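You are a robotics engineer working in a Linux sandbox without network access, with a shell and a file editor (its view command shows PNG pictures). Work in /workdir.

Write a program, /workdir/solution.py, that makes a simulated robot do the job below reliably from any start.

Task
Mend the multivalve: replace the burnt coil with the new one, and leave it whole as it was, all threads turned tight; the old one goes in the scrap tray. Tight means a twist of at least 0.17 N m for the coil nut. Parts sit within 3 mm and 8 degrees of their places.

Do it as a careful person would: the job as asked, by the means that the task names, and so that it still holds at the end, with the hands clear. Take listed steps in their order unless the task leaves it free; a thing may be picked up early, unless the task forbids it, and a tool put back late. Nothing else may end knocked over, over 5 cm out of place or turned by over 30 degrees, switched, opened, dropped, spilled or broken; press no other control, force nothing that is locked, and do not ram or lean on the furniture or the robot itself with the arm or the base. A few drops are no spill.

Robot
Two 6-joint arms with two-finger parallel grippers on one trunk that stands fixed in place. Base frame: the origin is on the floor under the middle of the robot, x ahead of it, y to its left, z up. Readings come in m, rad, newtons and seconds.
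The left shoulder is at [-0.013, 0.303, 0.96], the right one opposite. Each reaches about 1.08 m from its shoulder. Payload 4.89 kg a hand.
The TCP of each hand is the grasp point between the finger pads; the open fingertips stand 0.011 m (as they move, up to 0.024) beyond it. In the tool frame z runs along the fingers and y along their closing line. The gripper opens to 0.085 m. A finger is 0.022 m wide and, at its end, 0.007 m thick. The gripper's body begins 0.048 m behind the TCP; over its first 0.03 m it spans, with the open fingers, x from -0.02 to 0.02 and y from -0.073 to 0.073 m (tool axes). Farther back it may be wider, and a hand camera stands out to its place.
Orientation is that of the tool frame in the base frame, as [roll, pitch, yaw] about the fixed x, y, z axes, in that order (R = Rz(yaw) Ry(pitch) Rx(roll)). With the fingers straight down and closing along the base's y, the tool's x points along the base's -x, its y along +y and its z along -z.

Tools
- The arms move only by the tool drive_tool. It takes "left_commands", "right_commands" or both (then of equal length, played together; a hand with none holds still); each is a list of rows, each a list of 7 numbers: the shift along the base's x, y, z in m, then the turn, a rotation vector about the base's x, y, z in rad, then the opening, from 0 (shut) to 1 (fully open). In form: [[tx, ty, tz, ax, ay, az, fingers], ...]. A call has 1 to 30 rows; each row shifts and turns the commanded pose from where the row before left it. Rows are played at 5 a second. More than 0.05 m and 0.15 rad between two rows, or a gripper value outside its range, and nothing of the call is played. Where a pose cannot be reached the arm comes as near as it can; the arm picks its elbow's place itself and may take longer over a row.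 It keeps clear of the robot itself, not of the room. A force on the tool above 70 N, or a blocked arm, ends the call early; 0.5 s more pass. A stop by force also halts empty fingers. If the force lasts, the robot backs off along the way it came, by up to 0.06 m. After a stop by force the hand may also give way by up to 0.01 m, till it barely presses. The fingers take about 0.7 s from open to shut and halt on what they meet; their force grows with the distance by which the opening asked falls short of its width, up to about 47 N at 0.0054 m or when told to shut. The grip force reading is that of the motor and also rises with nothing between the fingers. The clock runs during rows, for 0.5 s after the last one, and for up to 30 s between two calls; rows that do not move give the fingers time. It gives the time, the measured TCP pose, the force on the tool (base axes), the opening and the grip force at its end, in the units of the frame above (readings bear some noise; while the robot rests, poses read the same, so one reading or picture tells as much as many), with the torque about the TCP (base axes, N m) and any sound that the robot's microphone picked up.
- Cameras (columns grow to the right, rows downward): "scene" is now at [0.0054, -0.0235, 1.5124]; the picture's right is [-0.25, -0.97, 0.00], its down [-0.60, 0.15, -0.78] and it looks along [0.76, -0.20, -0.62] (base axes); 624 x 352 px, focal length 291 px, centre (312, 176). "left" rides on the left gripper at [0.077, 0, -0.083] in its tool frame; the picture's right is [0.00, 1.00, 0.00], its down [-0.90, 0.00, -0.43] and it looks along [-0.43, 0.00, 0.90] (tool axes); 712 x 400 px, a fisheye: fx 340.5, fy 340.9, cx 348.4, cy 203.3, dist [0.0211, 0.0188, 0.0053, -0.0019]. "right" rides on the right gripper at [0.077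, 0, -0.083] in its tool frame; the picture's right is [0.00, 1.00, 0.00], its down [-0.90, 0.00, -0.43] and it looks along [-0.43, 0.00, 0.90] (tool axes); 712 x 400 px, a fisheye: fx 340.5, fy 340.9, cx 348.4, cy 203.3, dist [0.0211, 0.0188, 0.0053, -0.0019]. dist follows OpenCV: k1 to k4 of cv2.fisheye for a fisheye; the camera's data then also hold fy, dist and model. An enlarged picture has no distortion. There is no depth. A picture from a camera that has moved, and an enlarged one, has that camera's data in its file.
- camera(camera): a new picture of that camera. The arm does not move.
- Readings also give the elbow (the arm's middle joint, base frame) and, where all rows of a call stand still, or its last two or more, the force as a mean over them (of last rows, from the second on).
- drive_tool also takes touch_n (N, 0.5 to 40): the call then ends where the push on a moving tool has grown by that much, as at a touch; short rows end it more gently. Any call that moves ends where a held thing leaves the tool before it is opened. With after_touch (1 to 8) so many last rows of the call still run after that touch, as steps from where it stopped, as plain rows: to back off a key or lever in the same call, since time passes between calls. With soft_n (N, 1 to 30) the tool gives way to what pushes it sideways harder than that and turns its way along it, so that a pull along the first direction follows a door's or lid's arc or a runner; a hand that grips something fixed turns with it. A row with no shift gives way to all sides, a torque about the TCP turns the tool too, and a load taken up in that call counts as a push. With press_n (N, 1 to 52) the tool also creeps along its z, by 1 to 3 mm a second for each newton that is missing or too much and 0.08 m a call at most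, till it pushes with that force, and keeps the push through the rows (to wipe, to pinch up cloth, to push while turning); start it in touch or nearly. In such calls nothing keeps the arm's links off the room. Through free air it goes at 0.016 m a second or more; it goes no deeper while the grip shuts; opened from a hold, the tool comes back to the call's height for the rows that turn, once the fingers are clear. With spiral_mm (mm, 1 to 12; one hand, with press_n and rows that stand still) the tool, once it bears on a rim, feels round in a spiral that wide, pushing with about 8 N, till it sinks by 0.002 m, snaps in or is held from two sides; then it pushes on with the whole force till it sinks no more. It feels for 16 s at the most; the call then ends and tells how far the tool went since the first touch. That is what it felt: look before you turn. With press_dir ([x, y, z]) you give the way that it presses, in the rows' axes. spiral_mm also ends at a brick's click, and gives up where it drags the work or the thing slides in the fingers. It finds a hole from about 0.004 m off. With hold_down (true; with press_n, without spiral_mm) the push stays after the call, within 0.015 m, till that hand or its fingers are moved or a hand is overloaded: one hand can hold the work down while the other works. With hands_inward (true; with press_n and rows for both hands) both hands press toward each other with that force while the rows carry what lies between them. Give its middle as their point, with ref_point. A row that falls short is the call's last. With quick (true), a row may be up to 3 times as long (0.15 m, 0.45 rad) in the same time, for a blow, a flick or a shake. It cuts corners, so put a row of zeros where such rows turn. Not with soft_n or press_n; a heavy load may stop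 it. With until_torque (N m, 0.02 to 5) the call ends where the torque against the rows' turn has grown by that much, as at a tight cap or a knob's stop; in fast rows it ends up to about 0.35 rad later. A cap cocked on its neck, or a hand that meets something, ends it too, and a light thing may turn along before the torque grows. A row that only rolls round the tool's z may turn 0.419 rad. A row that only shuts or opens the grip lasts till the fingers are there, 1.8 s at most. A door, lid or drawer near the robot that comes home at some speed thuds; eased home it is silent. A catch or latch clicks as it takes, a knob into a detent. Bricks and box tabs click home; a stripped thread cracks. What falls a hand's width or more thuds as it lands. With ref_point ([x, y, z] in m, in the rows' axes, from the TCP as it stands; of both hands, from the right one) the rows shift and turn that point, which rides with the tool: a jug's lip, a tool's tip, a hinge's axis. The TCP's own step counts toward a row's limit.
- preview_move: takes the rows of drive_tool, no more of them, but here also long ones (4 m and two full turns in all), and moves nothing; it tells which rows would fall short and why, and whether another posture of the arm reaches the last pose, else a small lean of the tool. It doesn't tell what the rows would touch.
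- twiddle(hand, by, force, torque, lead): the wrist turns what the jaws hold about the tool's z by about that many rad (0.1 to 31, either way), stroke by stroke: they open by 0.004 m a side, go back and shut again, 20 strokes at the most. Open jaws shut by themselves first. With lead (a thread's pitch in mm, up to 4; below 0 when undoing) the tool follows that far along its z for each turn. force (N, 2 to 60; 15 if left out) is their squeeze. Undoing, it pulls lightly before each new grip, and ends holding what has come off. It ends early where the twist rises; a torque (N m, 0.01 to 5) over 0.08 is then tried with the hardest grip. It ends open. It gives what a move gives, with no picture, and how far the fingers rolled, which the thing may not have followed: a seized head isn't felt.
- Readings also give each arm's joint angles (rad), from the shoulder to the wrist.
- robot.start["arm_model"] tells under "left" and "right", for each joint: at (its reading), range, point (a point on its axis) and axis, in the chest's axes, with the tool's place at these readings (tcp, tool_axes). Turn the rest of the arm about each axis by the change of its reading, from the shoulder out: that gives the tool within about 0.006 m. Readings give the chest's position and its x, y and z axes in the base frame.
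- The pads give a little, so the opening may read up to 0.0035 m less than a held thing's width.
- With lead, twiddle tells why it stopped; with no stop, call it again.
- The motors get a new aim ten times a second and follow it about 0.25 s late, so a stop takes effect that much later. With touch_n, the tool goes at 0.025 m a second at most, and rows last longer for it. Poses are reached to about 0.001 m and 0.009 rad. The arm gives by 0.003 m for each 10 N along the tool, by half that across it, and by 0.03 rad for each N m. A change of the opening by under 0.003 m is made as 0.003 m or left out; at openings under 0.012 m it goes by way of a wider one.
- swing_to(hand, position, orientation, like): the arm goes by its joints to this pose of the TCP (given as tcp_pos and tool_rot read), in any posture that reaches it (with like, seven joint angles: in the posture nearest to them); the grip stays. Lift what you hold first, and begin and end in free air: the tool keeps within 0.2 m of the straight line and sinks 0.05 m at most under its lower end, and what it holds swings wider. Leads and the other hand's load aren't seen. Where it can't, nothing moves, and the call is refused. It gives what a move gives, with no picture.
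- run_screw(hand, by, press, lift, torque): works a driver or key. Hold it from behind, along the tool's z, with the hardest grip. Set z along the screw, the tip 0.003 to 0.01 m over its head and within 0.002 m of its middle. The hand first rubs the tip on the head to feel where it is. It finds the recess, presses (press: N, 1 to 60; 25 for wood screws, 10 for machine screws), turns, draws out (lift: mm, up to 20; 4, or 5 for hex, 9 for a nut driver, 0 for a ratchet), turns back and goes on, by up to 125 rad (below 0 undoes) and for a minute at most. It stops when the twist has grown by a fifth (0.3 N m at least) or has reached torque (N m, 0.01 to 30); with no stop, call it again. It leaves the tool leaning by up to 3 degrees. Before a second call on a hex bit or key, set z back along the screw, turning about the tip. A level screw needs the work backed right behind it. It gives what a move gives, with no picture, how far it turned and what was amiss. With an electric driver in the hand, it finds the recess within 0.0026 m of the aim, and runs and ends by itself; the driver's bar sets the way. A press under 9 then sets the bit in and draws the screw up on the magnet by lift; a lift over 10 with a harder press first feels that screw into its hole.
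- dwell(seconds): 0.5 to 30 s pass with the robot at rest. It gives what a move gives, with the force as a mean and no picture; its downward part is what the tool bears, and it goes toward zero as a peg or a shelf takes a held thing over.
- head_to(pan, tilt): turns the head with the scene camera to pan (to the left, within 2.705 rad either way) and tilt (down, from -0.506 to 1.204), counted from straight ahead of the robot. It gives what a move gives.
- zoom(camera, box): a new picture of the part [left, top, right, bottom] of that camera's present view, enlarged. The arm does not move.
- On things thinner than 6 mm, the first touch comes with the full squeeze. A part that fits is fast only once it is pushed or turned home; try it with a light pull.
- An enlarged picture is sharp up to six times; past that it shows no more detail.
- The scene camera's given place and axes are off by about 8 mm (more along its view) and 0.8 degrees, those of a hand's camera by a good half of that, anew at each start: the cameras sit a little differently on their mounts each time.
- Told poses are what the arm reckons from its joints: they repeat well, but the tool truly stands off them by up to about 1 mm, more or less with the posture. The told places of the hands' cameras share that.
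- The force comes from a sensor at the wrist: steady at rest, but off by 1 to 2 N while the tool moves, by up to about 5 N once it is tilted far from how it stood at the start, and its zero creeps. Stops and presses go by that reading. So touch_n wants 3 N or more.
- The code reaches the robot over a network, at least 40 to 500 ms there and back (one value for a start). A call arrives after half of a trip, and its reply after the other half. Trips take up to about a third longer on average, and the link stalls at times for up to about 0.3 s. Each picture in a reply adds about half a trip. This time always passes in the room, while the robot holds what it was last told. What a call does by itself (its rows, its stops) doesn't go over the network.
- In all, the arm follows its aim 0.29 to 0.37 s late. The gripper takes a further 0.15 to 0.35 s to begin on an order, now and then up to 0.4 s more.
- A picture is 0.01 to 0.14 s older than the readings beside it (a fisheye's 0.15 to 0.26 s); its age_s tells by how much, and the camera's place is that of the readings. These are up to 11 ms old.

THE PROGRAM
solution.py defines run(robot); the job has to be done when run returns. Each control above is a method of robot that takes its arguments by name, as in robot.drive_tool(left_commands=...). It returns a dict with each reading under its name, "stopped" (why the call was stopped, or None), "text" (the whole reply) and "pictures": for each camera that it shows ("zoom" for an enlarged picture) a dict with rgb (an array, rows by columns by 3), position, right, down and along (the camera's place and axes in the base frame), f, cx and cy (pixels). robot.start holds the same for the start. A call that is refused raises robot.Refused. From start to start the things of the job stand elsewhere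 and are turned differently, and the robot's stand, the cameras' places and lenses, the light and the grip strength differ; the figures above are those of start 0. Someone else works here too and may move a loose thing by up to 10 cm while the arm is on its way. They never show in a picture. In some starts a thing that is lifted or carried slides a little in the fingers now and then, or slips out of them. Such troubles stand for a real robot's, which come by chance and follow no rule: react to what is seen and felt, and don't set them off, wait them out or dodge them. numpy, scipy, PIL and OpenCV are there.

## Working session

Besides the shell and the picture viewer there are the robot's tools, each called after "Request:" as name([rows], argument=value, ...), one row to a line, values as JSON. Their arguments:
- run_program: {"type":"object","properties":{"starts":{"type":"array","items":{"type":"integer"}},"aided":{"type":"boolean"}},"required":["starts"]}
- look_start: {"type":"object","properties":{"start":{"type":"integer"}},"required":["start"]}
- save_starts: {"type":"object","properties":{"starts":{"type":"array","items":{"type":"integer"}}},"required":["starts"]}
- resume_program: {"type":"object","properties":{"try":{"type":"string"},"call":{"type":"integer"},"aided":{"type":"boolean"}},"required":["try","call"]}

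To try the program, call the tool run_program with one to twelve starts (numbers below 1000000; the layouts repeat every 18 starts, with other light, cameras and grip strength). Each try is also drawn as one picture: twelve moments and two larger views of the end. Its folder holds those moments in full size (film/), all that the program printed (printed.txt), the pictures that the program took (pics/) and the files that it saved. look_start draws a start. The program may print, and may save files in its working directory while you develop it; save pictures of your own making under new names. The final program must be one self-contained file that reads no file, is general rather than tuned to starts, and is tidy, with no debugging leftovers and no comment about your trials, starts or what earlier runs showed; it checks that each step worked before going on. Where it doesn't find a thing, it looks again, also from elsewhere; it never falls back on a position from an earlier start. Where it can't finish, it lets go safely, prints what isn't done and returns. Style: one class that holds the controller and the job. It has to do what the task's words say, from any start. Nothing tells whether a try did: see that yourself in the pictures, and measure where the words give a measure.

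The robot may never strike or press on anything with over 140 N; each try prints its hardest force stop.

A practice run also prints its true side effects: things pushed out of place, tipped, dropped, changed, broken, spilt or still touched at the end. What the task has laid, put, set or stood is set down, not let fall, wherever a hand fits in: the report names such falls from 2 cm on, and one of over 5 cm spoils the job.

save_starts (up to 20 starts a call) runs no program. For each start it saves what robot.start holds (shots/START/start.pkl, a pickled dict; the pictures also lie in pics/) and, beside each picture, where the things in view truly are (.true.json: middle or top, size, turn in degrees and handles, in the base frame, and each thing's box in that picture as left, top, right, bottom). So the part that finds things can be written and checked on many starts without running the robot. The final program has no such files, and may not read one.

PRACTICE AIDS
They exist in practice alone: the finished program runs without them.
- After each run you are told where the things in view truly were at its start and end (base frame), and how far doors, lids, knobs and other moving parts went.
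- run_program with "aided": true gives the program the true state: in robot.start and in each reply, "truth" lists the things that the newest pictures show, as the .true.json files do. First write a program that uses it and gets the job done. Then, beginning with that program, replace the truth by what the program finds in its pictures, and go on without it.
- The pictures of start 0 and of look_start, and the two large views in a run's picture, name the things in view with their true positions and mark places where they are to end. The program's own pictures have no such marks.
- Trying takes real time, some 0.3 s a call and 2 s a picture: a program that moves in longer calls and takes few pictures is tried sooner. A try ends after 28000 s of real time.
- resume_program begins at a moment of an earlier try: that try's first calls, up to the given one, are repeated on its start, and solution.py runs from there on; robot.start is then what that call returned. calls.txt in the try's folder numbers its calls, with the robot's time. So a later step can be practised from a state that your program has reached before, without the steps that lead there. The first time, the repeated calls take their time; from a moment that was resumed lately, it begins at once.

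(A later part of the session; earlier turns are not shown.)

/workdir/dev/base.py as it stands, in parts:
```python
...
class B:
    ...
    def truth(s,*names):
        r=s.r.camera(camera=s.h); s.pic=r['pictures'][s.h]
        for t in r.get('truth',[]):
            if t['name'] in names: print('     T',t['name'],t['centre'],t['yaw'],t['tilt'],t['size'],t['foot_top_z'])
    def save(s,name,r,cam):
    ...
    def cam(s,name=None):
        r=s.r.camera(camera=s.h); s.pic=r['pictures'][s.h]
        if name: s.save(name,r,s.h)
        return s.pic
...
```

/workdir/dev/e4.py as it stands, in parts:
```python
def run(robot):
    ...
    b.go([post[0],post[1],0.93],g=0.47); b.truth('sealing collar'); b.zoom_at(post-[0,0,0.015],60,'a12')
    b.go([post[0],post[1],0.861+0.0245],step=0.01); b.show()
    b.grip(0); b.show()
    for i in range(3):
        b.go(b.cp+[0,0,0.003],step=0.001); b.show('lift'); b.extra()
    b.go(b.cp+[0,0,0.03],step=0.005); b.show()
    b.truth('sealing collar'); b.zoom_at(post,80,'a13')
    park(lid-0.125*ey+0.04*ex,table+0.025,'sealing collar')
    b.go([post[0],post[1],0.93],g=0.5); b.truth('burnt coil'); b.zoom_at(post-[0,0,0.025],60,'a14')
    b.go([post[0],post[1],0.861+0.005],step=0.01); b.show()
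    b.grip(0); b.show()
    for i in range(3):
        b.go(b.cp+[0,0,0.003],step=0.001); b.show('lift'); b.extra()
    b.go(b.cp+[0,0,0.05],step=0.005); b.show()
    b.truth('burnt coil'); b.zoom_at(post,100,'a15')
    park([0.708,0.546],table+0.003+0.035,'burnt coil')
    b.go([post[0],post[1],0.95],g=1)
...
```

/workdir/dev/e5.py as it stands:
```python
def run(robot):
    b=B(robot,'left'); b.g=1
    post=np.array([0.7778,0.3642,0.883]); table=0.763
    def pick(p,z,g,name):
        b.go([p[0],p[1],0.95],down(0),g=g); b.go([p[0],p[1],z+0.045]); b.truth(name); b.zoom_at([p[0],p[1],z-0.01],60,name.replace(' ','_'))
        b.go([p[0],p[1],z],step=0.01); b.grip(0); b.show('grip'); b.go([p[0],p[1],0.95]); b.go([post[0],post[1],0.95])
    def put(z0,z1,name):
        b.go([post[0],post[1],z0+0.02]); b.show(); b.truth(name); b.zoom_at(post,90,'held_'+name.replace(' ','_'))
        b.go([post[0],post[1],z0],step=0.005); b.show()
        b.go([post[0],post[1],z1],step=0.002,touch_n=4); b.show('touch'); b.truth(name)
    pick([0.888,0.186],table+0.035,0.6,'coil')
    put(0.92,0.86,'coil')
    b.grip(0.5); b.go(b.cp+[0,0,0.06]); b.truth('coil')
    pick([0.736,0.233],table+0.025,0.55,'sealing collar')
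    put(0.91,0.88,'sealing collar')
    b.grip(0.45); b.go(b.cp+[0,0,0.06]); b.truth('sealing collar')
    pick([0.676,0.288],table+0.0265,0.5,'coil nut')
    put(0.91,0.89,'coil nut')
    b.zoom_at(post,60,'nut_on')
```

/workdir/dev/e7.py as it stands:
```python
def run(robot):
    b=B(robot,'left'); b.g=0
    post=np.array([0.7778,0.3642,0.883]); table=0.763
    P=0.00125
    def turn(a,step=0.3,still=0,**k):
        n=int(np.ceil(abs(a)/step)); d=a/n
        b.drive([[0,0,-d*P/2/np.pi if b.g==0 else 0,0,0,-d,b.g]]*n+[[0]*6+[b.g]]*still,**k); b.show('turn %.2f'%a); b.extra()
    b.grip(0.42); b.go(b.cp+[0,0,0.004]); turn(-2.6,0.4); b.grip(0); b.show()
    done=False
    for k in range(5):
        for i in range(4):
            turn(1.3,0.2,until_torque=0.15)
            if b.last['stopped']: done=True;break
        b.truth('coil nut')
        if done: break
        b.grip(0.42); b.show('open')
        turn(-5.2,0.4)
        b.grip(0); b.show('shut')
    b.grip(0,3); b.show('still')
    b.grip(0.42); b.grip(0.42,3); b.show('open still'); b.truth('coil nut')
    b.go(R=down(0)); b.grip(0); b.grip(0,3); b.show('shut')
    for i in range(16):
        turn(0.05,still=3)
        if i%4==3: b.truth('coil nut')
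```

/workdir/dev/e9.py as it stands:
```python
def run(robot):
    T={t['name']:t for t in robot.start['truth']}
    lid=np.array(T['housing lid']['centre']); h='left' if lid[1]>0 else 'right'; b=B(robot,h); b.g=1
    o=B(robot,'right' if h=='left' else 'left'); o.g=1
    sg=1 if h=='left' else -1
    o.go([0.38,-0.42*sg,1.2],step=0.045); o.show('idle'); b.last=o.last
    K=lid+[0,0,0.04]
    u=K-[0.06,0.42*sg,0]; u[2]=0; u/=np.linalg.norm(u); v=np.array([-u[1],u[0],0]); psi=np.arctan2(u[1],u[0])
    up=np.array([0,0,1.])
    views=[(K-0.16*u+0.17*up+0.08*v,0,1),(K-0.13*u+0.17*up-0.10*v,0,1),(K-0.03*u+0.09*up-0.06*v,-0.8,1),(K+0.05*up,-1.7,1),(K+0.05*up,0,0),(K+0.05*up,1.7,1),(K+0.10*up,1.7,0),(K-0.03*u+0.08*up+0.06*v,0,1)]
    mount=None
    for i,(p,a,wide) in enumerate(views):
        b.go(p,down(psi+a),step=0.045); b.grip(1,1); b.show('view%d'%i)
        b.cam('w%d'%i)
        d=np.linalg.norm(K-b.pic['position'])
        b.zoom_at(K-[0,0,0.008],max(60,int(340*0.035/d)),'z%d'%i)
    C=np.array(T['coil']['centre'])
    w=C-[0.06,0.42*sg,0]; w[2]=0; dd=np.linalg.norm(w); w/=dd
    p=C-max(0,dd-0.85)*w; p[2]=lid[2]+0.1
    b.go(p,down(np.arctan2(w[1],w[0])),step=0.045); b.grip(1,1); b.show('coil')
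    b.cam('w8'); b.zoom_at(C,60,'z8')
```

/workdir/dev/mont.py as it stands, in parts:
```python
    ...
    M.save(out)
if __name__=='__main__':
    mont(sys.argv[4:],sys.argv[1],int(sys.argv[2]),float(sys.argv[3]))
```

View /workdir/dev/a.png

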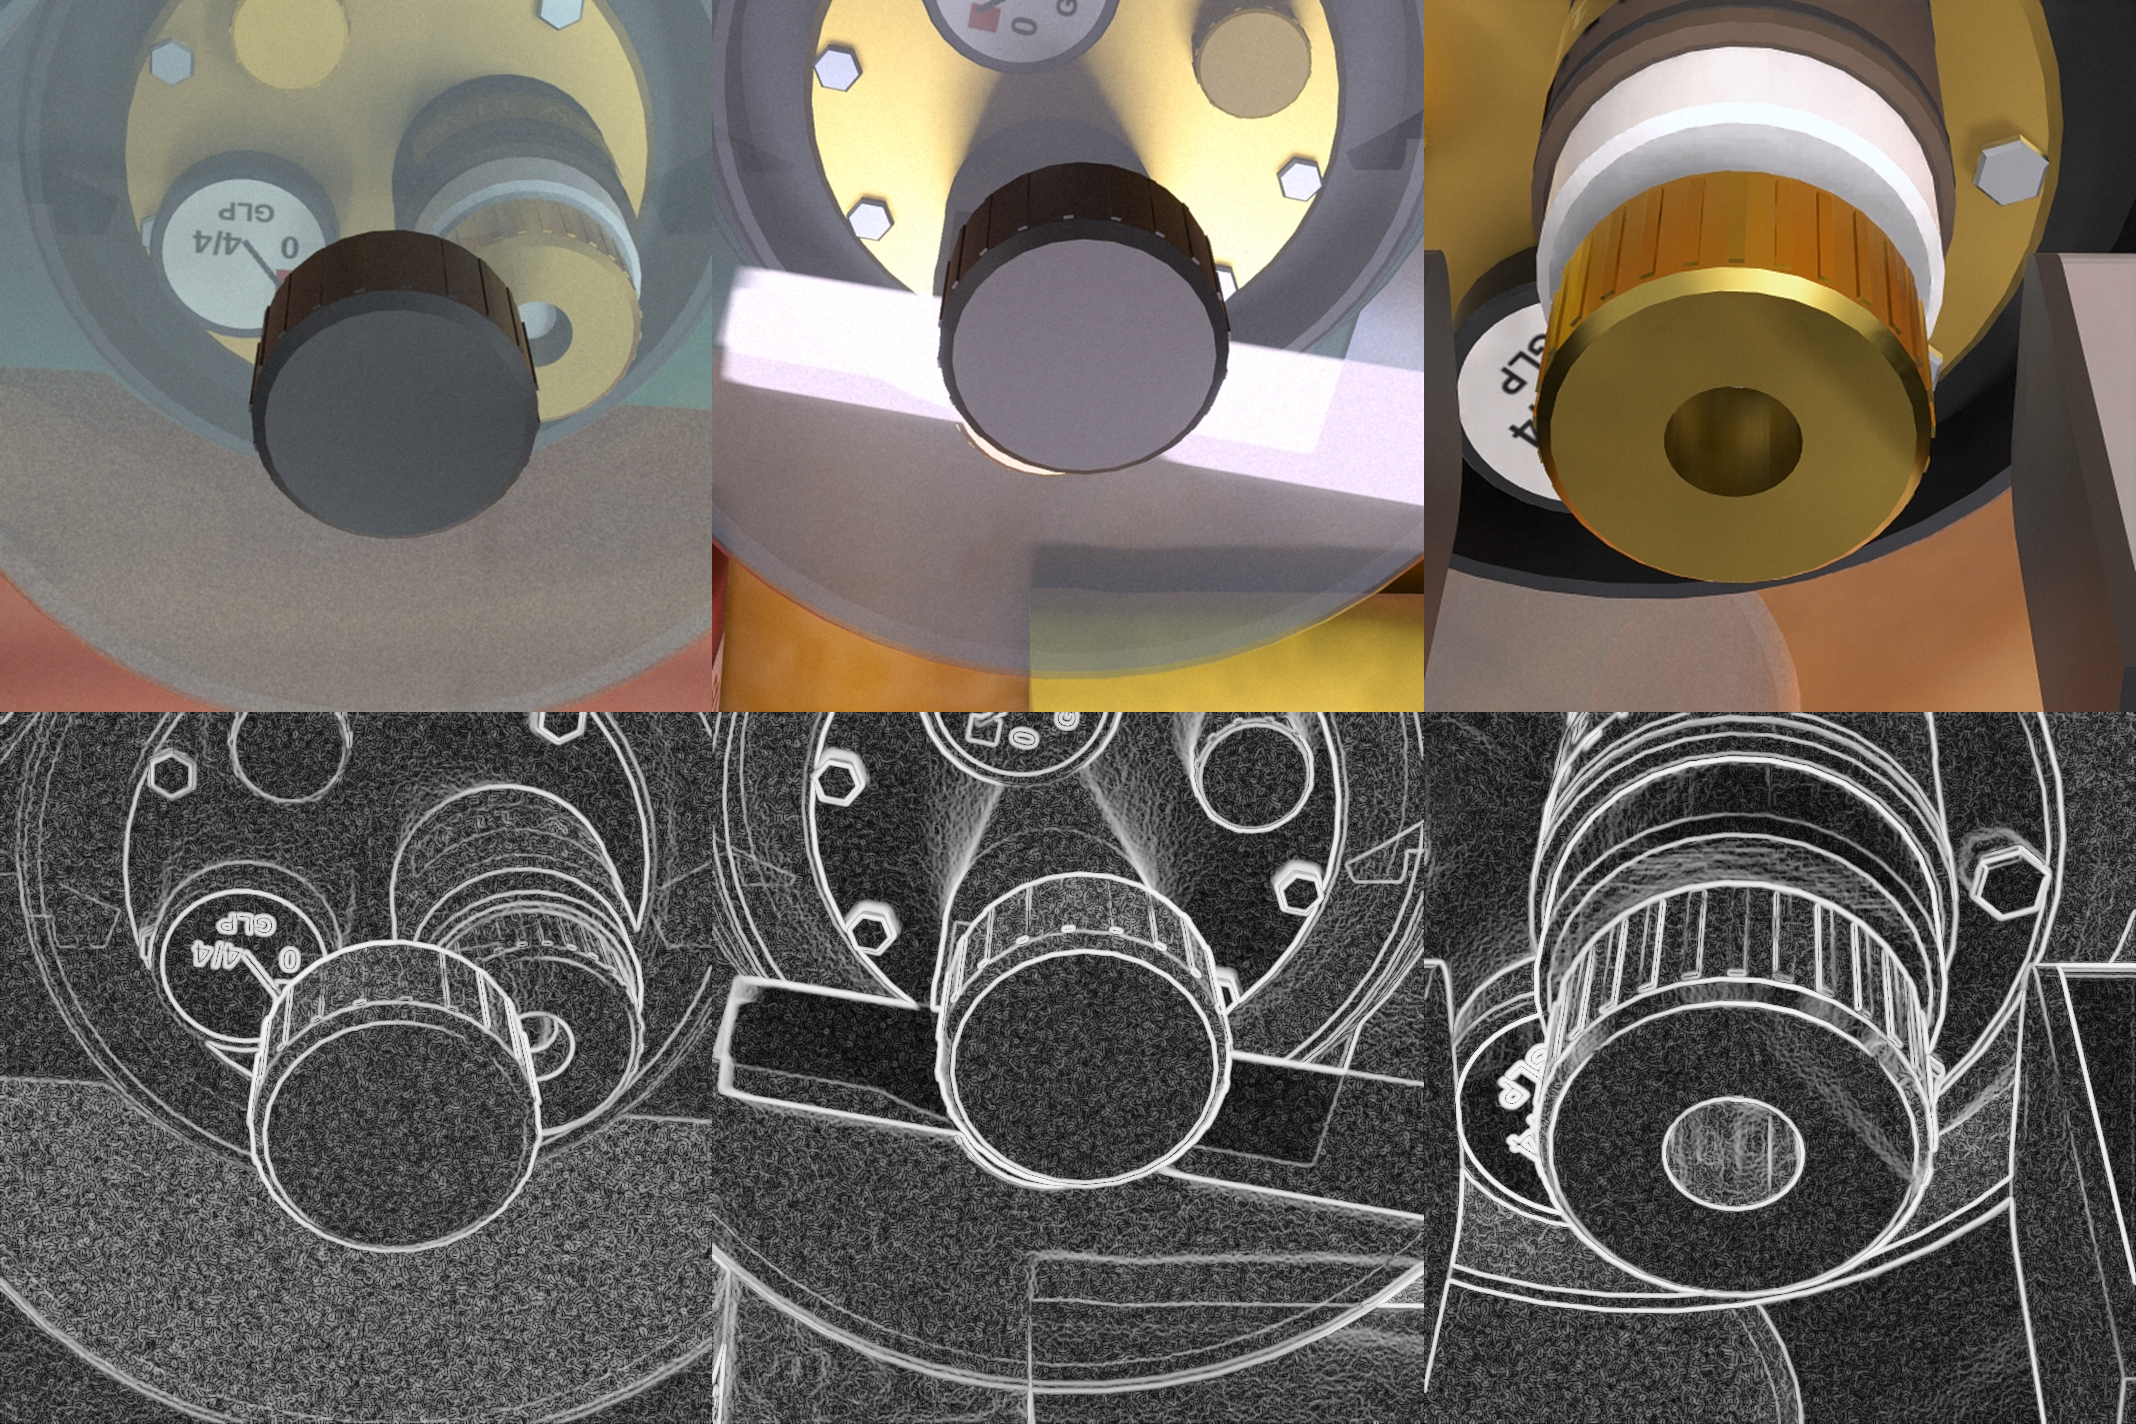

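View /workdir/dev/b.png

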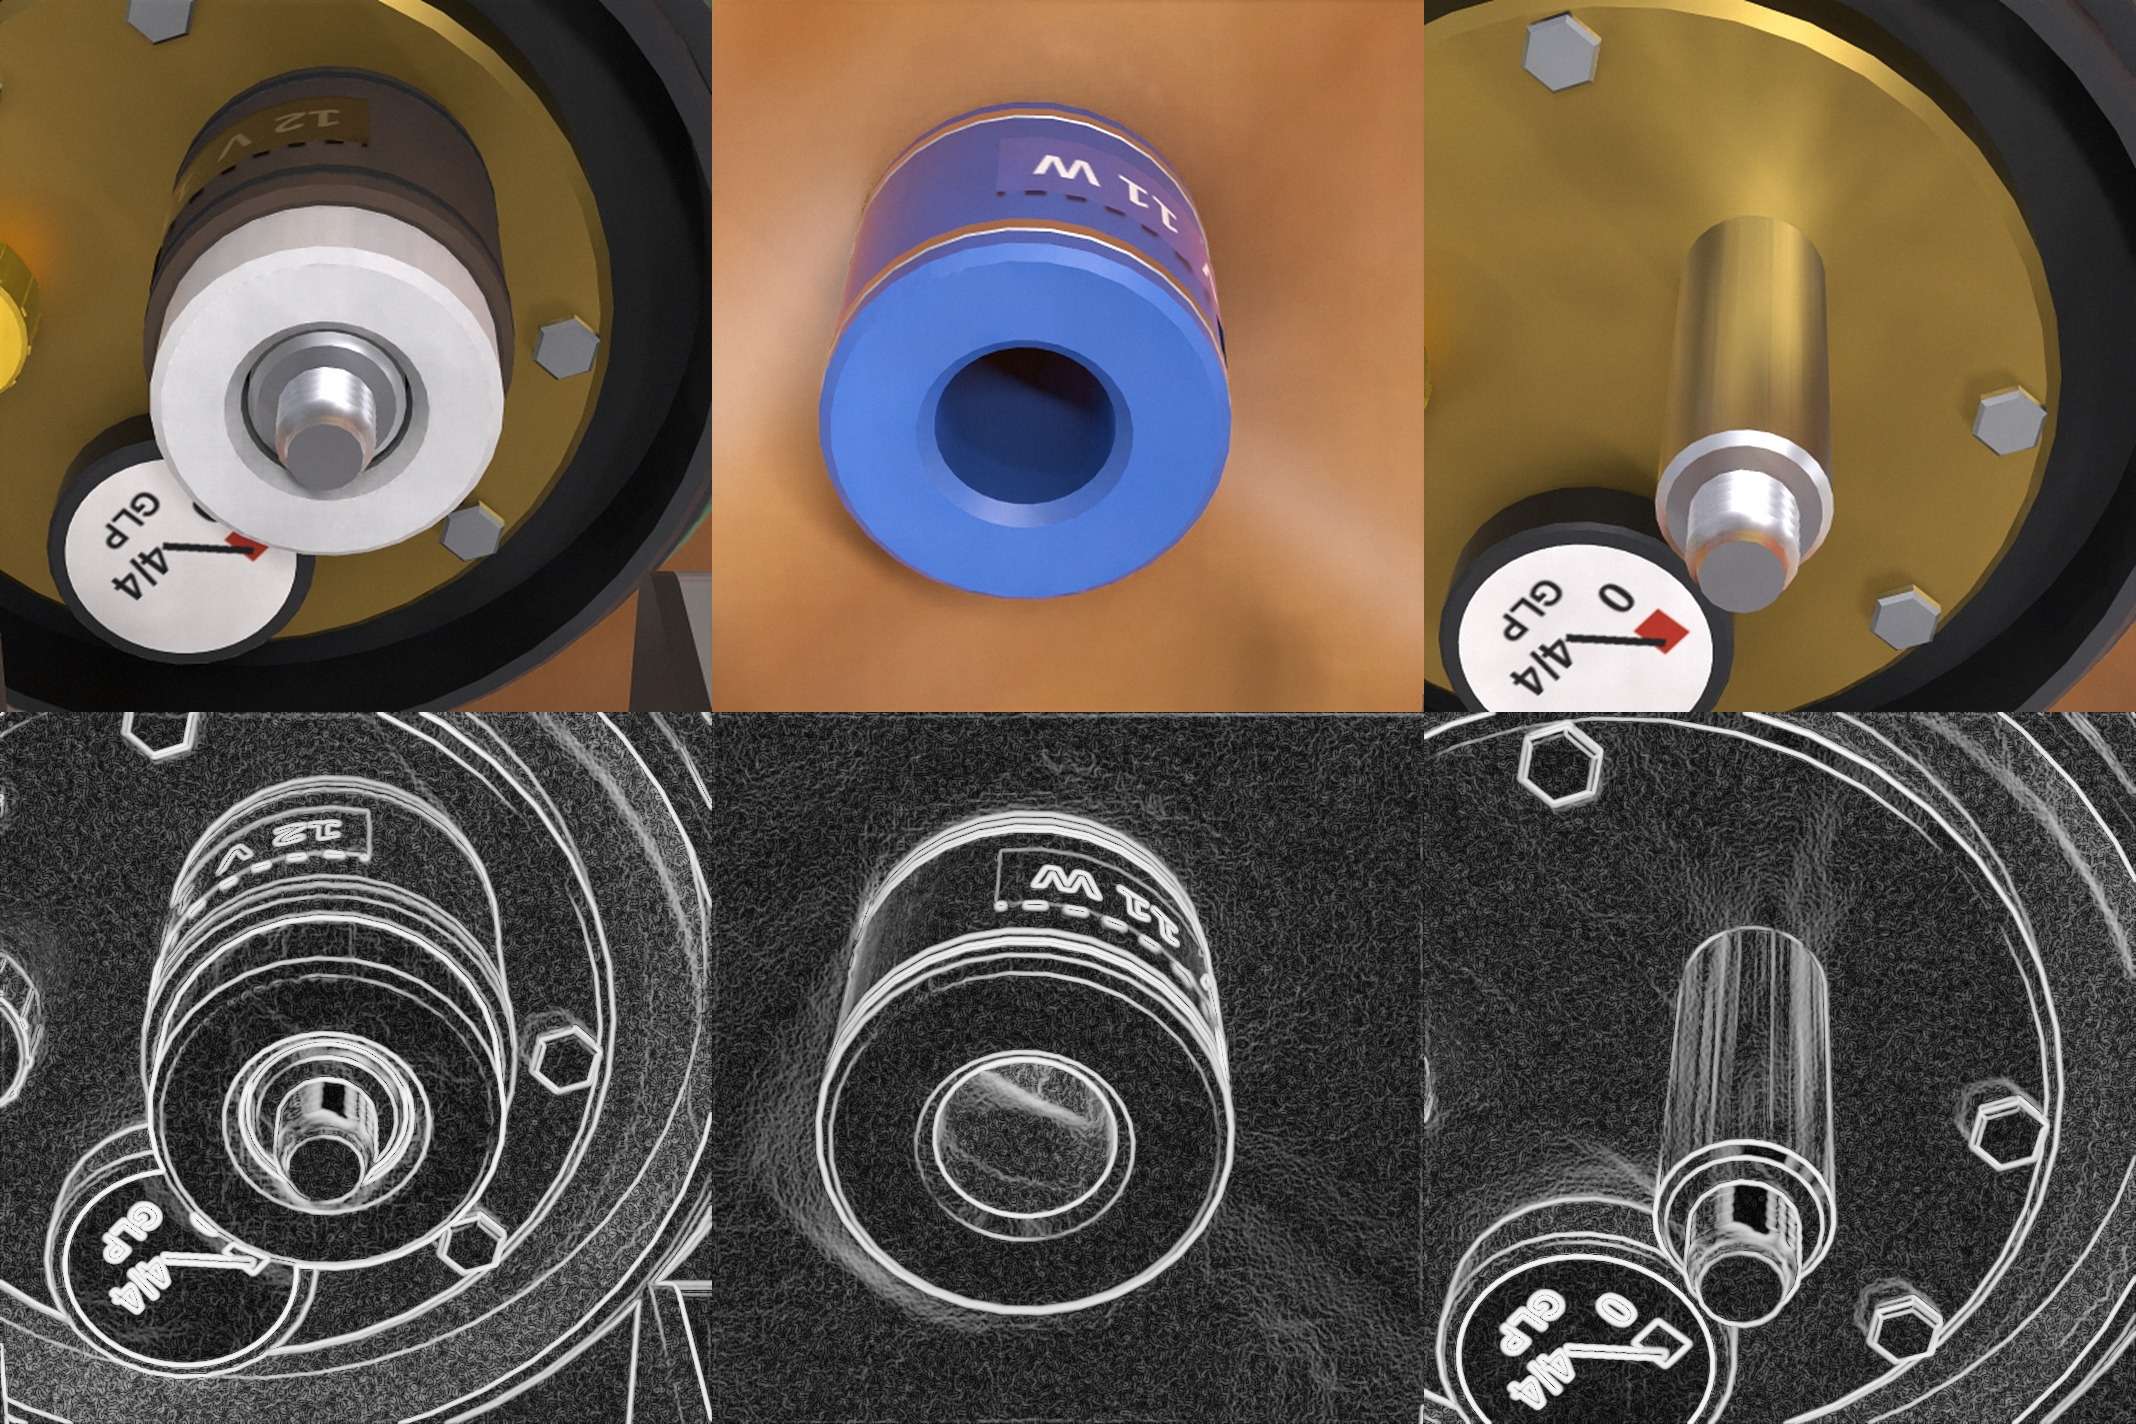

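```bash
cd /workdir; cat > dev/vis.py <<'E'
import numpy as np, cv2
from collections import namedtuple
from scipy.spatial.transform import Rotation
UP = np.array([0., 0., 1.])
def unit(v):
    return v / (np.linalg.norm(v, axis=-1, keepdims=True) + 1e-12)
def project(cam, points):
    d = np.asarray(points) - cam['position']
    x, y, z = d @ cam['right'], d @ cam['down'], d @ cam['along']
    if cam.get('model') == 'fisheye':
        r = np.hypot(x, y) + 1e-12
        t = np.arctan2(r, z)
        k = cam['dist']
        scale = t * (1 + k[0] * t**2 + k[1] * t**4 + k[2] * t**6 + k[3] * t**8) / r
    else:
        scale = 1 / np.maximum(z, 1e-6)
    return np.stack([cam['cx'] + cam['f'] * scale * x, cam['cy'] + cam.get('fy', cam['f']) * scale * y], -1)
def sample(image, pixels):
    flat = pixels.reshape(-1, pixels.shape[-2], 2).astype(np.float32)
    out = cv2.remap(image, flat, None, cv2.INTER_LINEAR)
    return out.reshape(pixels.shape[:-1] + image.shape[2:])
def edge_field(rgb, sharp=1.0, knee=1.5):
    img = cv2.GaussianBlur(np.sqrt(rgb.astype(np.float32)) * 16, (0, 0), sharp)
    gx, gy = cv2.Sobel(img, cv2.CV_32F, 1, 0) / 8, cv2.Sobel(img, cv2.CV_32F, 0, 1) / 8
    c, s = (gx * gx - gy * gy).mean(2), (2 * gx * gy).mean(2)
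    m2 = np.hypot(c, s) + 1e-9
    w = 1 / (cv2.dilate(m2, np.ones((5, 5))) + knee**2)
    return np.dstack([c * w, s * w])
E
cat > dev/t1.py <<'E'
import sys; sys.path.insert(0,'dev')
from vis import *
import pickle
from scipy.optimize import minimize
def rings(cam,F,C,r,th):
    # C (N,3), r (N,)
    e=np.stack([np.cos(th),np.sin(th),0*th],-1); T=np.stack([-np.sin(th),np.cos(th),0*th],-1)
    P=C[:,None]+r[:,None,None]*e
    a=project(cam,P); t=unit(project(cam,P+1e-4*T)-a)
    v=sample(F,a)
    return -(v[...,0]*(t[...,0]**2-t[...,1]**2)+v[...,1]*2*t[...,0]*t[...,1]).mean(1)
def fit_circle(p,F,c,r,span=0.006):
    th=np.linspace(0,2*np.pi,48,endpoint=False)
    g=np.mgrid[-span:span:0.0002,-span:span:0.0002].reshape(2,-1).T
    best=None
    F1=cv2.GaussianBlur(F,(0,0),1.5)
    C=c+np.c_[g,0*g[:,0]]
    for rr in r+np.arange(-0.0008,0.0009,0.0002):
        s=rings(p,F1,C,np.full(len(C),rr),th); i=s.argmax()
        if best is None or s[i]>best[0]: best=(s[i],C[i],rr)
    th=np.linspace(0,2*np.pi,120,endpoint=False)
    f=lambda x:-rings(p,F,np.array([[x[0]/1e3,x[1]/1e3,c[2]]]),np.array([x[2]/1e3]),th)[0]
    x0=np.r_[best[1][:2],best[2]]*1e3
    o=minimize(f,x0,method='Nelder-Mead',options=dict(initial_simplex=np.vstack([x0,x0+0.1*np.eye(3)]),xatol=1e-3,fatol=1e-4))
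    return np.r_[o.x[:2]/1e3,c[2]],o.x[2]/1e3,-o.fun
def rz(p,F,c,rmax,H,near):
    v=p['position']-c; a0=np.arctan2(v[1],v[0])
    th=a0+(np.linspace(-1.25,1.25,60) if near else np.linspace(0,2*np.pi,120))
    rs=np.arange(0.002,rmax,0.00005); zs=np.arange(0.003,-H,-0.00005)
    M=np.array([rings(p,F,np.tile(c+[0,0,z],(len(rs),1)),rs,th) for z in zs])
    from scipy.ndimage import maximum_filter
    pk=np.argwhere((M==maximum_filter(M,(17,11)))&(M>0.3))
    return sorted([(round(rs[j]*1e3,2),round(zs[i]*1e3,2),round(float(M[i,j]),2)) for i,j in pk],key=lambda t:-t[1])
def case(f,name,r,rmax,H,dz=0):
    p=pickle.load(open(f,'rb')); F=edge_field(p['rgb'])
    t=[t for t in p['truth'] if t['name']==name][0]; c=np.array(t['centre']); c[2]=t['foot_top_z'][1]+dz
    c2,rr,s=fit_circle(p,F,c,r)
    print(f,name,'off',np.round((c2-c)*1e3,1),'r',round(rr*1e3,2),'s',round(s,2),'dist',np.round(p['position']-c2,3))
    print('   full',[tuple(map(float,x)) for x in rz(p,F,c2,rmax,min(H,0.012),False)]); print('   near',[tuple(map(float,x)) for x in rz(p,F,c2,rmax,H,True)])
if __name__=='__main__':
    case('runs/005_start1/a12.pkl','coil nut',0.0042,0.016,0.024)
    case('runs/004_start1/a4.pkl','coil nut',0.0042,0.016,0.024)
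    case('runs/007_start1/coil_nut.pkl','coil nut',0.0042,0.014,0.014)
    case('runs/007_start1/sealing_collar.pkl','sealing collar',0.008,0.016,0.012)
    case('runs/006_start1/a12.pkl','sealing collar',0.008,0.016,0.012)
    case('runs/007_start1/coil.pkl','coil',0.008,0.017,0.033)
    case('runs/006_start1/a14.pkl','burnt coil',0.008,0.017,0.033)
    case('runs/011_start13/z5.pkl','housing lid',0.0135,0.017,0.02)
E
python3 dev/t1.py
```

```text
runs/005_start1/a12.pkl coil nut off [ 4.7 -3.1  0. ] r 4.45 s 0.81 dist [-0.081  0.004  0.097]
   full [(4.45, -0.0, 0.81), (11.75, -0.0, 0.58), (12.8, -1.0, 0.69), (12.95, -11.95, 0.32)]
   near [(14.15, 0.95, 0.31), (11.8, 0.05, 0.73), (4.45, -0.0, 0.76), (12.75, -1.15, 0.74), (12.8, -12.2, 0.81), (13.75, -17.0, 0.71), (14.85, -17.9, 0.52), (15.9, -23.95, 0.35)]
runs/004_start1/a4.pkl coil nut off [ 4.  -2.9  0. ] r 4.41 s 0.7 dist [-0.08   0.003  0.132]
   full [(4.4, -0.0, 0.7), (11.65, -0.05, 0.7), (12.65, -1.05, 0.65), (2.1, -4.2, 0.36), (3.05, -5.85, 0.39), (12.9, -11.45, 0.34), (12.7, -11.95, 0.34)]
   near [(12.9, 2.55, 0.3), (4.4, -0.05, 0.76), (11.6, -0.1, 0.78), (12.65, -1.1, 0.74), (3.35, -2.0, 0.43), (2.75, -3.05, 0.44), (14.9, -7.25, 0.36), (13.75, -9.6, 0.42), (12.7, -12.0, 0.75), (13.6, -12.95, 0.62), (12.7, -15.05, 0.36), (12.25, -16.0, 0.36), (11.9, -16.75, 0.38), (10.25, -17.45, 0.33), (11.45, -17.75, 0.37), (10.4, -18.15, 0.32), (9.5, -19.0, 0.32), (10.7, -19.4, 0.36), (9.5, -20.0, 0.31), (10.2, -20.45, 0.36), (14.65, -22.1, 0.76), (15.15, -22.1, 0.48), (9.4, -22.2, 0.36), (15.95, -23.7, 0.59), (8.6, -23.95, 0.33)]
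runs/007_start1/coil_nut.pkl coil nut off [ 4.9 -3.8  0. ] r 4.42 s 0.84 dist [-0.081  0.003  0.141]
   full [(4.4, -0.0, 0.82), (11.65, -0.0, 0.72), (12.7, -1.0, 0.72), (12.75, -11.9, 0.35)]
   near [(4.4, -0.0, 0.82), (11.65, -0.0, 0.75), (12.65, -1.15, 0.77), (2.05, -4.45, 0.41), (12.7, -12.05, 0.71)]
runs/007_start1/sealing_collar.pkl sealing collar off [ 4.1 -2.8  0. ] r 7.09 s 0.85 dist [-0.081  0.003  0.143]
   full [(8.45, 1.3, 0.68), (13.6, 1.3, 0.56), (14.6, 0.3, 0.83), (7.1, -0.0, 0.86), (5.4, -3.45, 0.34), (5.75, -4.05, 0.34), (7.1, -6.45, 0.37), (14.6, -7.7, 0.42)]
   near [(8.6, 3.0, 0.36), (8.4, 1.25, 0.82), (13.55, 1.2, 0.39), (14.6, 0.25, 0.8), (7.05, -0.1, 0.89), (5.4, -2.05, 0.35), (6.45, -2.65, 0.4), (5.95, -3.65, 0.38), (4.75, -4.65, 0.35), (4.3, -5.55, 0.38), (4.9, -5.7, 0.35), (3.8, -7.85, 0.33), (14.55, -7.9, 0.84), (2.9, -8.25, 0.36), (3.3, -8.8, 0.33), (2.45, -9.15, 0.35)]
runs/006_start1/a12.pkl sealing collar off [ 4.3 -2.4  0. ] r 8.49 s 0.8 dist [-0.082  0.002  0.142]
   full [(7.3, 1.95, 0.3), (6.4, 0.25, 0.3), (8.5, -0.0, 0.81), (13.7, -0.05, 0.46), (4.1, -0.4, 0.39), (5.8, -0.95, 0.49), (14.75, -1.0, 0.76), (7.15, -1.4, 0.63), (6.6, -1.85, 0.63), (7.45, -2.1, 0.31), (7.05, -2.9, 0.3), (2.1, -4.2, 0.35), (14.75, -9.0, 0.41)]
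   near [(2.1, 2.6, 0.38), (8.75, 2.3, 0.36), (7.45, 2.25, 0.36), (6.85, 1.1, 0.39), (8.45, -0.1, 0.84), (13.65, -0.15, 0.34), (4.05, -0.5, 0.75), (7.3, -0.5, 0.52), (5.8, -0.95, 0.74), (14.7, -1.1, 0.77), (7.1, -1.55, 0.72), (6.55, -2.0, 0.83), (3.2, -2.15, 0.45), (6.6, -3.8, 0.41), (2.05, -4.25, 0.43), (5.85, -5.25, 0.43), (4.55, -5.9, 0.37), (5.25, -6.4, 0.41), (15.35, -7.55, 0.46), (2.0, -8.2, 0.32), (3.45, -8.6, 0.33), (3.95, -8.95, 0.36), (15.25, -9.0, 0.55), (14.7, -9.15, 0.84), (2.05, -10.7, 0.38), (15.95, -10.9, 0.53)]
runs/007_start1/coil.pkl coil off [ 3.8 -3.6  0. ] r 7.1 s 0.87 dist [-0.079  0.003  0.133]
   full [(8.45, 1.35, 0.71), (15.1, 1.3, 0.59), (16.1, 0.3, 0.85), (7.1, -0.0, 0.86), (16.65, -0.65, 0.49), (16.3, -2.1, 0.41), (16.3, -3.65, 0.39)]
   near [(8.65, 3.0, 0.36), (4.7, 2.05, 0.31), (8.45, 1.35, 0.83), (15.05, 1.2, 0.56), (16.1, 0.25, 0.83), (7.1, -0.0, 0.85), (3.35, -0.4, 0.32), (2.8, -1.4, 0.32), (16.25, -2.25, 0.77), (6.55, -2.3, 0.41), (14.65, -2.95, 0.31), (5.9, -3.55, 0.37), (16.3, -3.7, 0.78), (5.0, -5.2, 0.34), (4.15, -6.8, 0.31), (13.45, -8.3, 0.35), (16.45, -8.7, 0.33), (3.0, -8.95, 0.31), (12.65, -10.05, 0.34), (12.35, -10.75, 0.34), (12.65, -11.75, 0.35), (12.0, -13.2, 0.33), (11.4, -14.45, 0.34), (11.05, -15.2, 0.33), (10.8, -15.75, 0.33), (10.15, -17.25, 0.33), (9.8, -18.05, 0.31), (9.25, -19.25, 0.3), (16.5, -19.55, 0.36), (16.45, -23.95, 0.62), (16.05, -25.0, 0.68), (16.25, -26.8, 0.65), (16.05, -27.35, 0.65), (16.2, -28.45, 0.7), (14.5, -31.4, 0.45), (13.8, -31.5, 0.32), (13.4, -32.5, 0.32), (2.0, -32.85, 0.31)]
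runs/006_start1/a14.pkl burnt coil off [ 4.1 -2.7  0. ] r 8.48 s 0.55 dist [-0.081  0.002  0.15 ]
   full [(8.5, 0.05, 0.55), (15.2, -0.0, 0.45), (7.1, -0.6, 0.34), (16.25, -1.0, 0.71), (6.8, -1.3, 0.31), (7.15, -1.4, 0.37), (6.55, -1.95, 0.32), (16.7, -2.35, 0.42), (16.45, -3.15, 0.4), (16.4, -5.05, 0.37)]
   near [(4.5, 3.0, 0.32), (8.75, 2.95, 0.34), (2.0, 0.9, 0.31), (8.5, 0.05, 0.85), (15.2, -0.05, 0.36), (16.2, -1.15, 0.74), (6.85, -1.2, 0.63), (2.0, -1.8, 0.31), (16.4, -3.3, 0.67), (6.6, -4.05, 0.37), (16.4, -5.0, 0.71), (6.05, -5.15, 0.39), (5.2, -6.95, 0.38), (4.05, -7.05, 0.4), (14.45, -8.15, 0.31), (4.6, -8.2, 0.39), (3.6, -8.7, 0.32), (3.85, -9.75, 0.34), (3.65, -10.2, 0.34), (16.45, -10.35, 0.37), (13.55, -12.05, 0.33), (16.2, -22.1, 0.44), (16.6, -25.95, 0.51), (16.4, -26.55, 0.51), (16.6, -27.55, 0.52), (16.35, -29.75, 0.61), (15.5, -30.65, 0.4), (16.0, -30.75, 0.64), (15.0, -32.1, 0.37)]
runs/011_start13/z5.pkl housing lid off [-0.3 -4.1  0. ] r 13.17 s 0.82 dist [ 0.021 -0.071  0.132]
   full [(13.15, -0.0, 0.8), (14.6, -1.45, 0.6)]
   near [(13.2, 0.1, 0.82), (14.6, -1.6, 0.46), (14.7, -16.25, 0.69)]
```

```bash
cd /workdir; cat > dev/t2.py <<'E'
from t1 import *
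for f in ['runs/006_start1/a16.pkl','runs/006_start1/a14.pkl','runs/006_start1/a12.pkl']:
    p=pickle.load(open(f,'rb')); F=edge_field(p['rgb'])
    T={t['name']:t for t in p['truth']}
    if f.endswith('16.pkl'):
        q=pickle.load(open('runs/006_start1/a14.pkl','rb')); t=[t for t in q['truth'] if t['name']=='burnt coil'][0]
        c0=np.array(t['centre']); c0[2]=t['foot_top_z'][1]+0.017; print(c0)
    c=c0+[0.0042,-0.0027,0]
    c2,rr,s=fit_circle(p,F,c,0.003,0.003)
    print(f,np.round((c2-c)*1e3,1),rr,s)
    print('   full',[tuple(map(float,x)) for x in rz(p,F,c2,0.008,0.012,False)]); print('   near',[tuple(map(float,x)) for x in rz(p,F,c2,0.008,0.05,True) if x[2]>0.45])
E
cd /workdir; PYTHONPATH=dev python3 dev/t2.py
```

```text
Traceback (most recent call last):
  File "/workdir/dev/t2.py", line 1, in <module>
    from t1 import *
  File "/workdir/dev/t1.py", line 2, in <module>
    from vis import *
  File "/workdir/dev/vis.py", line 1, in <module>
    import numpy as np, cv2
ModuleNotFoundError: No module named 'cv2'
```

```bash
cd /workdir; echo $PYTHONPATH; python3 dev/t2.py
```

```text
[0.778 0.365 0.878]
runs/006_start1/a16.pkl [-0.4 -1.1  0. ] 0.003035793846994234 0.7520967255744583
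   full [(3.05, -0.0, 0.74), (3.5, -0.75, 0.48), (4.05, -7.5, 0.4), (5.75, -8.1, 0.54), (6.6, -8.9, 0.61), (2.0, -10.9, 0.34)]
   near [(3.0, -0.05, 0.77), (3.25, -1.25, 0.65), (4.05, -7.5, 0.78), (5.75, -8.05, 0.83), (6.55, -9.0, 0.83)]
runs/006_start1/a14.pkl [-0.6 -0.2  0. ] 0.003023464601869919 0.76480193614995
   full [(3.0, -0.0, 0.74), (3.4, -0.75, 0.56), (4.05, -7.5, 0.38), (5.75, -8.05, 0.54), (6.6, -8.85, 0.61)]
   near [(3.0, -0.05, 0.8), (3.3, -1.0, 0.71), (4.0, -7.6, 0.77), (5.75, -8.0, 0.81), (6.55, -9.0, 0.84), (7.45, -15.9, 0.47), (7.05, -16.8, 0.47), (7.95, -17.15, 0.5), (6.8, -18.0, 0.53), (6.4, -18.05, 0.52)]
runs/006_start1/a12.pkl [-0.5 -0.8  0. ] 0.003001649635782856 0.5943169645825506
   full [(3.0, -0.0, 0.6), (7.25, -5.05, 0.3), (7.95, -6.15, 0.34), (6.4, -6.7, 0.3), (4.05, -7.4, 0.4), (5.75, -7.95, 0.5), (7.1, -8.4, 0.61), (6.55, -8.85, 0.59), (7.4, -9.1, 0.31), (2.05, -11.2, 0.35)]
   near [(3.0, -0.0, 0.73), (4.05, -7.4, 0.74), (7.25, -7.45, 0.52), (5.75, -7.95, 0.74), (7.95, -8.05, 0.51), (7.05, -8.55, 0.7), (6.5, -9.0, 0.81), (3.2, -9.1, 0.46)]
```

```bash
cd /workdir; cat >> dev/vis.py <<'E'

Part = namedtuple('Part', 'name radius height rings near colour')
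KNOB = Part('lid knob', .015, .0163, [(.0135, 0), (.015, .0015)], [(.015, .0163)], 'black')
NUT = Part('coil nut', .0125, .012, [(.00435, 0), (.0115, 0), (.0125, .001)], [(.0125, .0119)], 'brass')
COLLAR = Part('sealing collar', .0145, .009, [(.00835, 0), (.007, .00135), (.0135, 0), (.0145, .001)], [(.0145, .009)], 'white')
COIL = Part('new coil', .016, .03, [(.00835, 0), (.007, .00135), (.015, 0), (.016, .001)], [(.01615, .005), (.016, .0297)], 'blue')
BURNT = COIL._replace(name='burnt coil', colour='brown')
POST = Part('post', .004, .0074, [(.003, 0), (.0065, .00885)], [(.004, .0074), (.0057, .008), (.0065, .00885)], None)

def outline_score(cam, field, part, middles, axes, count=32):
    middles, axes = np.broadcast_arrays(middles, axes)
    view = cam['position'] - middles
    along = np.sum(view * axes, -1, keepdims=True)
    axes = np.where(along < 0, -axes, axes)
    side = view - np.abs(along) * axes
    half = np.arccos(np.minimum(part.radius / np.linalg.norm(side, axis=-1, keepdims=True), 1))
    e1 = unit(side)
    frame = np.stack([e1, np.cross(axes, e1), axes], 1)
    full = np.linspace(0, 2 * np.pi, count, endpoint=False) + 0 * half
    near = half * np.linspace(-.9, .9, count // 2)
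    wall = half * np.resize([-1, 1], count // 2)
    sets = [(r, d, full) for r, d in part.rings] + [(r, d, near) for r, d in part.near]
    sets.append((part.radius, np.linspace(.15, .9, count // 2) * part.height, wall))
    angle = np.hstack([a for _, _, a in sets])
    radius = np.hstack([np.full(a.shape[1], r) for r, _, a in sets])
    depth = np.hstack([np.broadcast_to(d, a.shape[1]) for _, d, a in sets])
    c, s = np.cos(angle), np.sin(angle)
    points = np.stack([radius * c, radius * s, part.height / 2 - depth + 0 * c], -1) @ frame + middles[:, None]
    tangents = np.stack([-s, c, 0 * c], -1)
    tangents[:, -(count // 2):] = UP
    pixels = project(cam, points)
    t = unit(project(cam, points + 1e-4 * tangents @ frame) - pixels)
    v = sample(field, pixels)
    return -(v[..., 0] * (t[..., 0]**2 - t[..., 1]**2) + v[..., 1] * 2 * t[..., 0] * t[..., 1]).mean(1)

def fit_part(cam, part, guess, span, depth=0.004, axes=(UP,), lean=0., tries=3):
    rng = np.random.default_rng(0)
    distance = np.linalg.norm(guess - cam['position'])
    pixel = distance / cam['f']
    step = max(.0008, 2.5 * pixel, span / 35)
    fine = edge_field(cam['rgb'])
    blurred = lambda size: cv2.GaussianBlur(fine, (0, 0), max(size / pixel, .5))
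    ticks = np.arange(-span, span + step / 2, step)
    grid = guess + np.stack(np.meshgrid(ticks, ticks, [0.]), -1).reshape(-1, 3)
    rays = unit(grid - cam['position'])
    levels = int(depth / (distance * step / .016) + .5)
    field = blurred(.5 * step)
    found = []
    for axis in axes:
        for level in np.linspace(-depth, depth, 2 * levels + 1) if levels else [0]:
            middles = grid + level * rays
            score = outline_score(cam, field, part, middles, axis, 20).reshape(len(ticks), -1).astype(np.float32)
            peaks = np.flatnonzero(score == cv2.dilate(score, np.ones((5, 5))))
            found += [(score.flat[i], middles[i], axis) for i in peaks[np.argsort(-score.flat[peaks])[:tries]]]
    found.sort(key=lambda f: -f[0])
    fields = [blurred(size) for size in np.geomspace(.4 * step, .7 * pixel, 4)]
    results = []
    for _, middle, axis in found[:tries]:
        ray = unit(middle - cam['position'])
        cov = np.zeros((6, 6))
        cov[:3, :3] = (.7 * step)**2 * np.eye(3) + min(depth, distance * step / .016)**2 * np.outer(ray, ray)
        cov[3:, 3:] = lean**2 * (np.eye(3) - np.outer(axis, axis))
        mean = np.r_[middle, axis]
        for field in fields:
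            for _ in range(3):
                poses = rng.multivariate_normal(mean, cov, 200, check_valid='ignore')
                score = outline_score(cam, field, part, poses[:, :3], unit(poses[:, 3:]))
                best = poses[np.argsort(-score)[:25]]
                cov = .25 * cov + .75 * (best - mean).T @ (best - mean) / len(best)
                mean = best.mean(0)
        axis = unit(mean[3:])
        results.append((outline_score(cam, fields[-1], part, mean[None, :3], axis, 64)[0], mean[:3], axis))
    return max(results, key=lambda r: r[0])
E
cat > dev/t3.py <<'E'
from vis import *
import pickle,time,sys
from scipy.optimize import least_squares
out={}
for s in [0,1,2,3,4,5,6,9,11,13,14,17]:
    obs=[]; t0=time.time()
    for i in range(8):
        p=pickle.load(open(f'runs/011_start{s}/z{i}.pkl','rb'))
        t=[t for t in p['truth'] if t['name']=='housing lid'][0]; c=np.array(t['centre']); c[2]=t['foot_top_z'][1]-0.008
        sc,m,a=fit_part(p,KNOB,c+[0.005,-0.004,0.006],0.03,depth=0.02)
        obs.append((m,p['position'],p['tcp'],p['R'],sc,c))
    out[s]=obs
    print(s,'%.1fs'%(time.time()-t0),' '.join('%.2f'%o[4] for o in obs),' '.join(str(np.round((o[0]-o[5])*1e3).astype(int)) for o in obs))
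pickle.dump(out,open('dev/knobs.pkl','wb'))
E
python3 dev/t3.py
```

```text
0 2.2s 0.52 0.53 0.47 0.49 0.46 0.54 0.56 0.49 [4 5 1] [4 4 0] [ 6  0 -2] [ 4 -4 -2] [ 5  5 -2] [-4  3 -2] [-4  4 -2] [ 4  5 -1]
1 2.1s 0.50 0.46 0.47 0.40 0.45 0.41 0.44 0.42 [ 2 -3  4] [ 3 -4  5] [ 1 -4  3] [-2 -2  2] [ 3 -3  3] [4 3 3] [4 3 2] [ 3 -3  2]
2 2.0s 0.51 0.51 0.45 0.39 0.44 0.40 0.45 0.43 [ 1  1 -4] [ 1  1 -3] [ 2 -1 -3] [ 1 -2 -4] [ 2  1 -3] [ 0  3 -4] [ 0  2 -4] [ 3  0 -4]
3 2.0s 0.54 0.53 0.45 0.48 0.49 0.53 0.54 0.45 [-1  2  2] [0 1 1] [ 3  2 -2] [ 3  0 -1] [ 0  2 -1] [-2 -1 -1] [-2 -1 -2] [ 0  2 -1]
4 2.0s 0.52 0.51 0.44 0.42 0.43 0.39 0.42 0.45 [0 2 1] [0 1 0] [1 0 0] [ 1 -2  0] [1 2 0] [-1  2  0] [-1  1 -1] [2 1 1]
5 2.0s 0.52 0.47 0.39 0.43 0.41 0.43 0.44 0.46 [ 0 -3  2] [ 0 -5  2] [-1 -4 -1] [-3 -2  0] [ 1 -3  0] [2 2 0] [3 2 0] [ 1 -3  1]
6 2.1s 0.52 0.50 0.45 0.42 0.44 0.42 0.47 0.45 [-3  6  7] [-4  4  6] [0 5 6] [3 2 6] [-2  4  6] [-4 -1  6] [-4 -2  6] [-2  4  6]
9 2.0s 0.51 0.52 0.45 0.46 0.41 0.45 0.49 0.45 [-7 -1 11] [-7 -2 10] [-6  2  9] [-2  5  9] [-6 -2  9] [ 2 -5  9] [ 2 -5  9] [-6 -2  9]
11 2.0s 0.52 0.51 0.42 0.41 0.40 0.41 0.43 0.42 [0 0 2] [0 0 3] [ 1 -1  4] [-1 -2  4] [ 2 -1  3] [1 1 4] [0 1 4] [1 0 4]
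13 2.0s 0.52 0.47 0.42 0.46 0.42 0.51 0.53 0.44 [-4 -1 -1] [-3 -1 -4] [-2  1 -5] [ 0  2 -3] [-3  0 -4] [-1 -3 -3] [ 0 -2 -4] [-3  0 -3]
14 2.0s 0.51 0.42 0.38 0.39 0.40 0.44 0.47 0.45 [ 5 -5  0] [ 5 -5 -1] [ 2 -8 -2] [-5 -7 -2] [ 7 -4 -2] [ 3  6 -2] [ 3  6 -2] [ 6 -4 -1]
17 2.0s 0.54 0.40 0.40 0.42 0.39 0.40 0.46 0.42 [-6 -3  3] [-5 -4  3] [-6  1  3] [-4  6  2] [-4 -4  3] [ 5 -2  3] [ 5 -2  3] [-4 -4  3]
```

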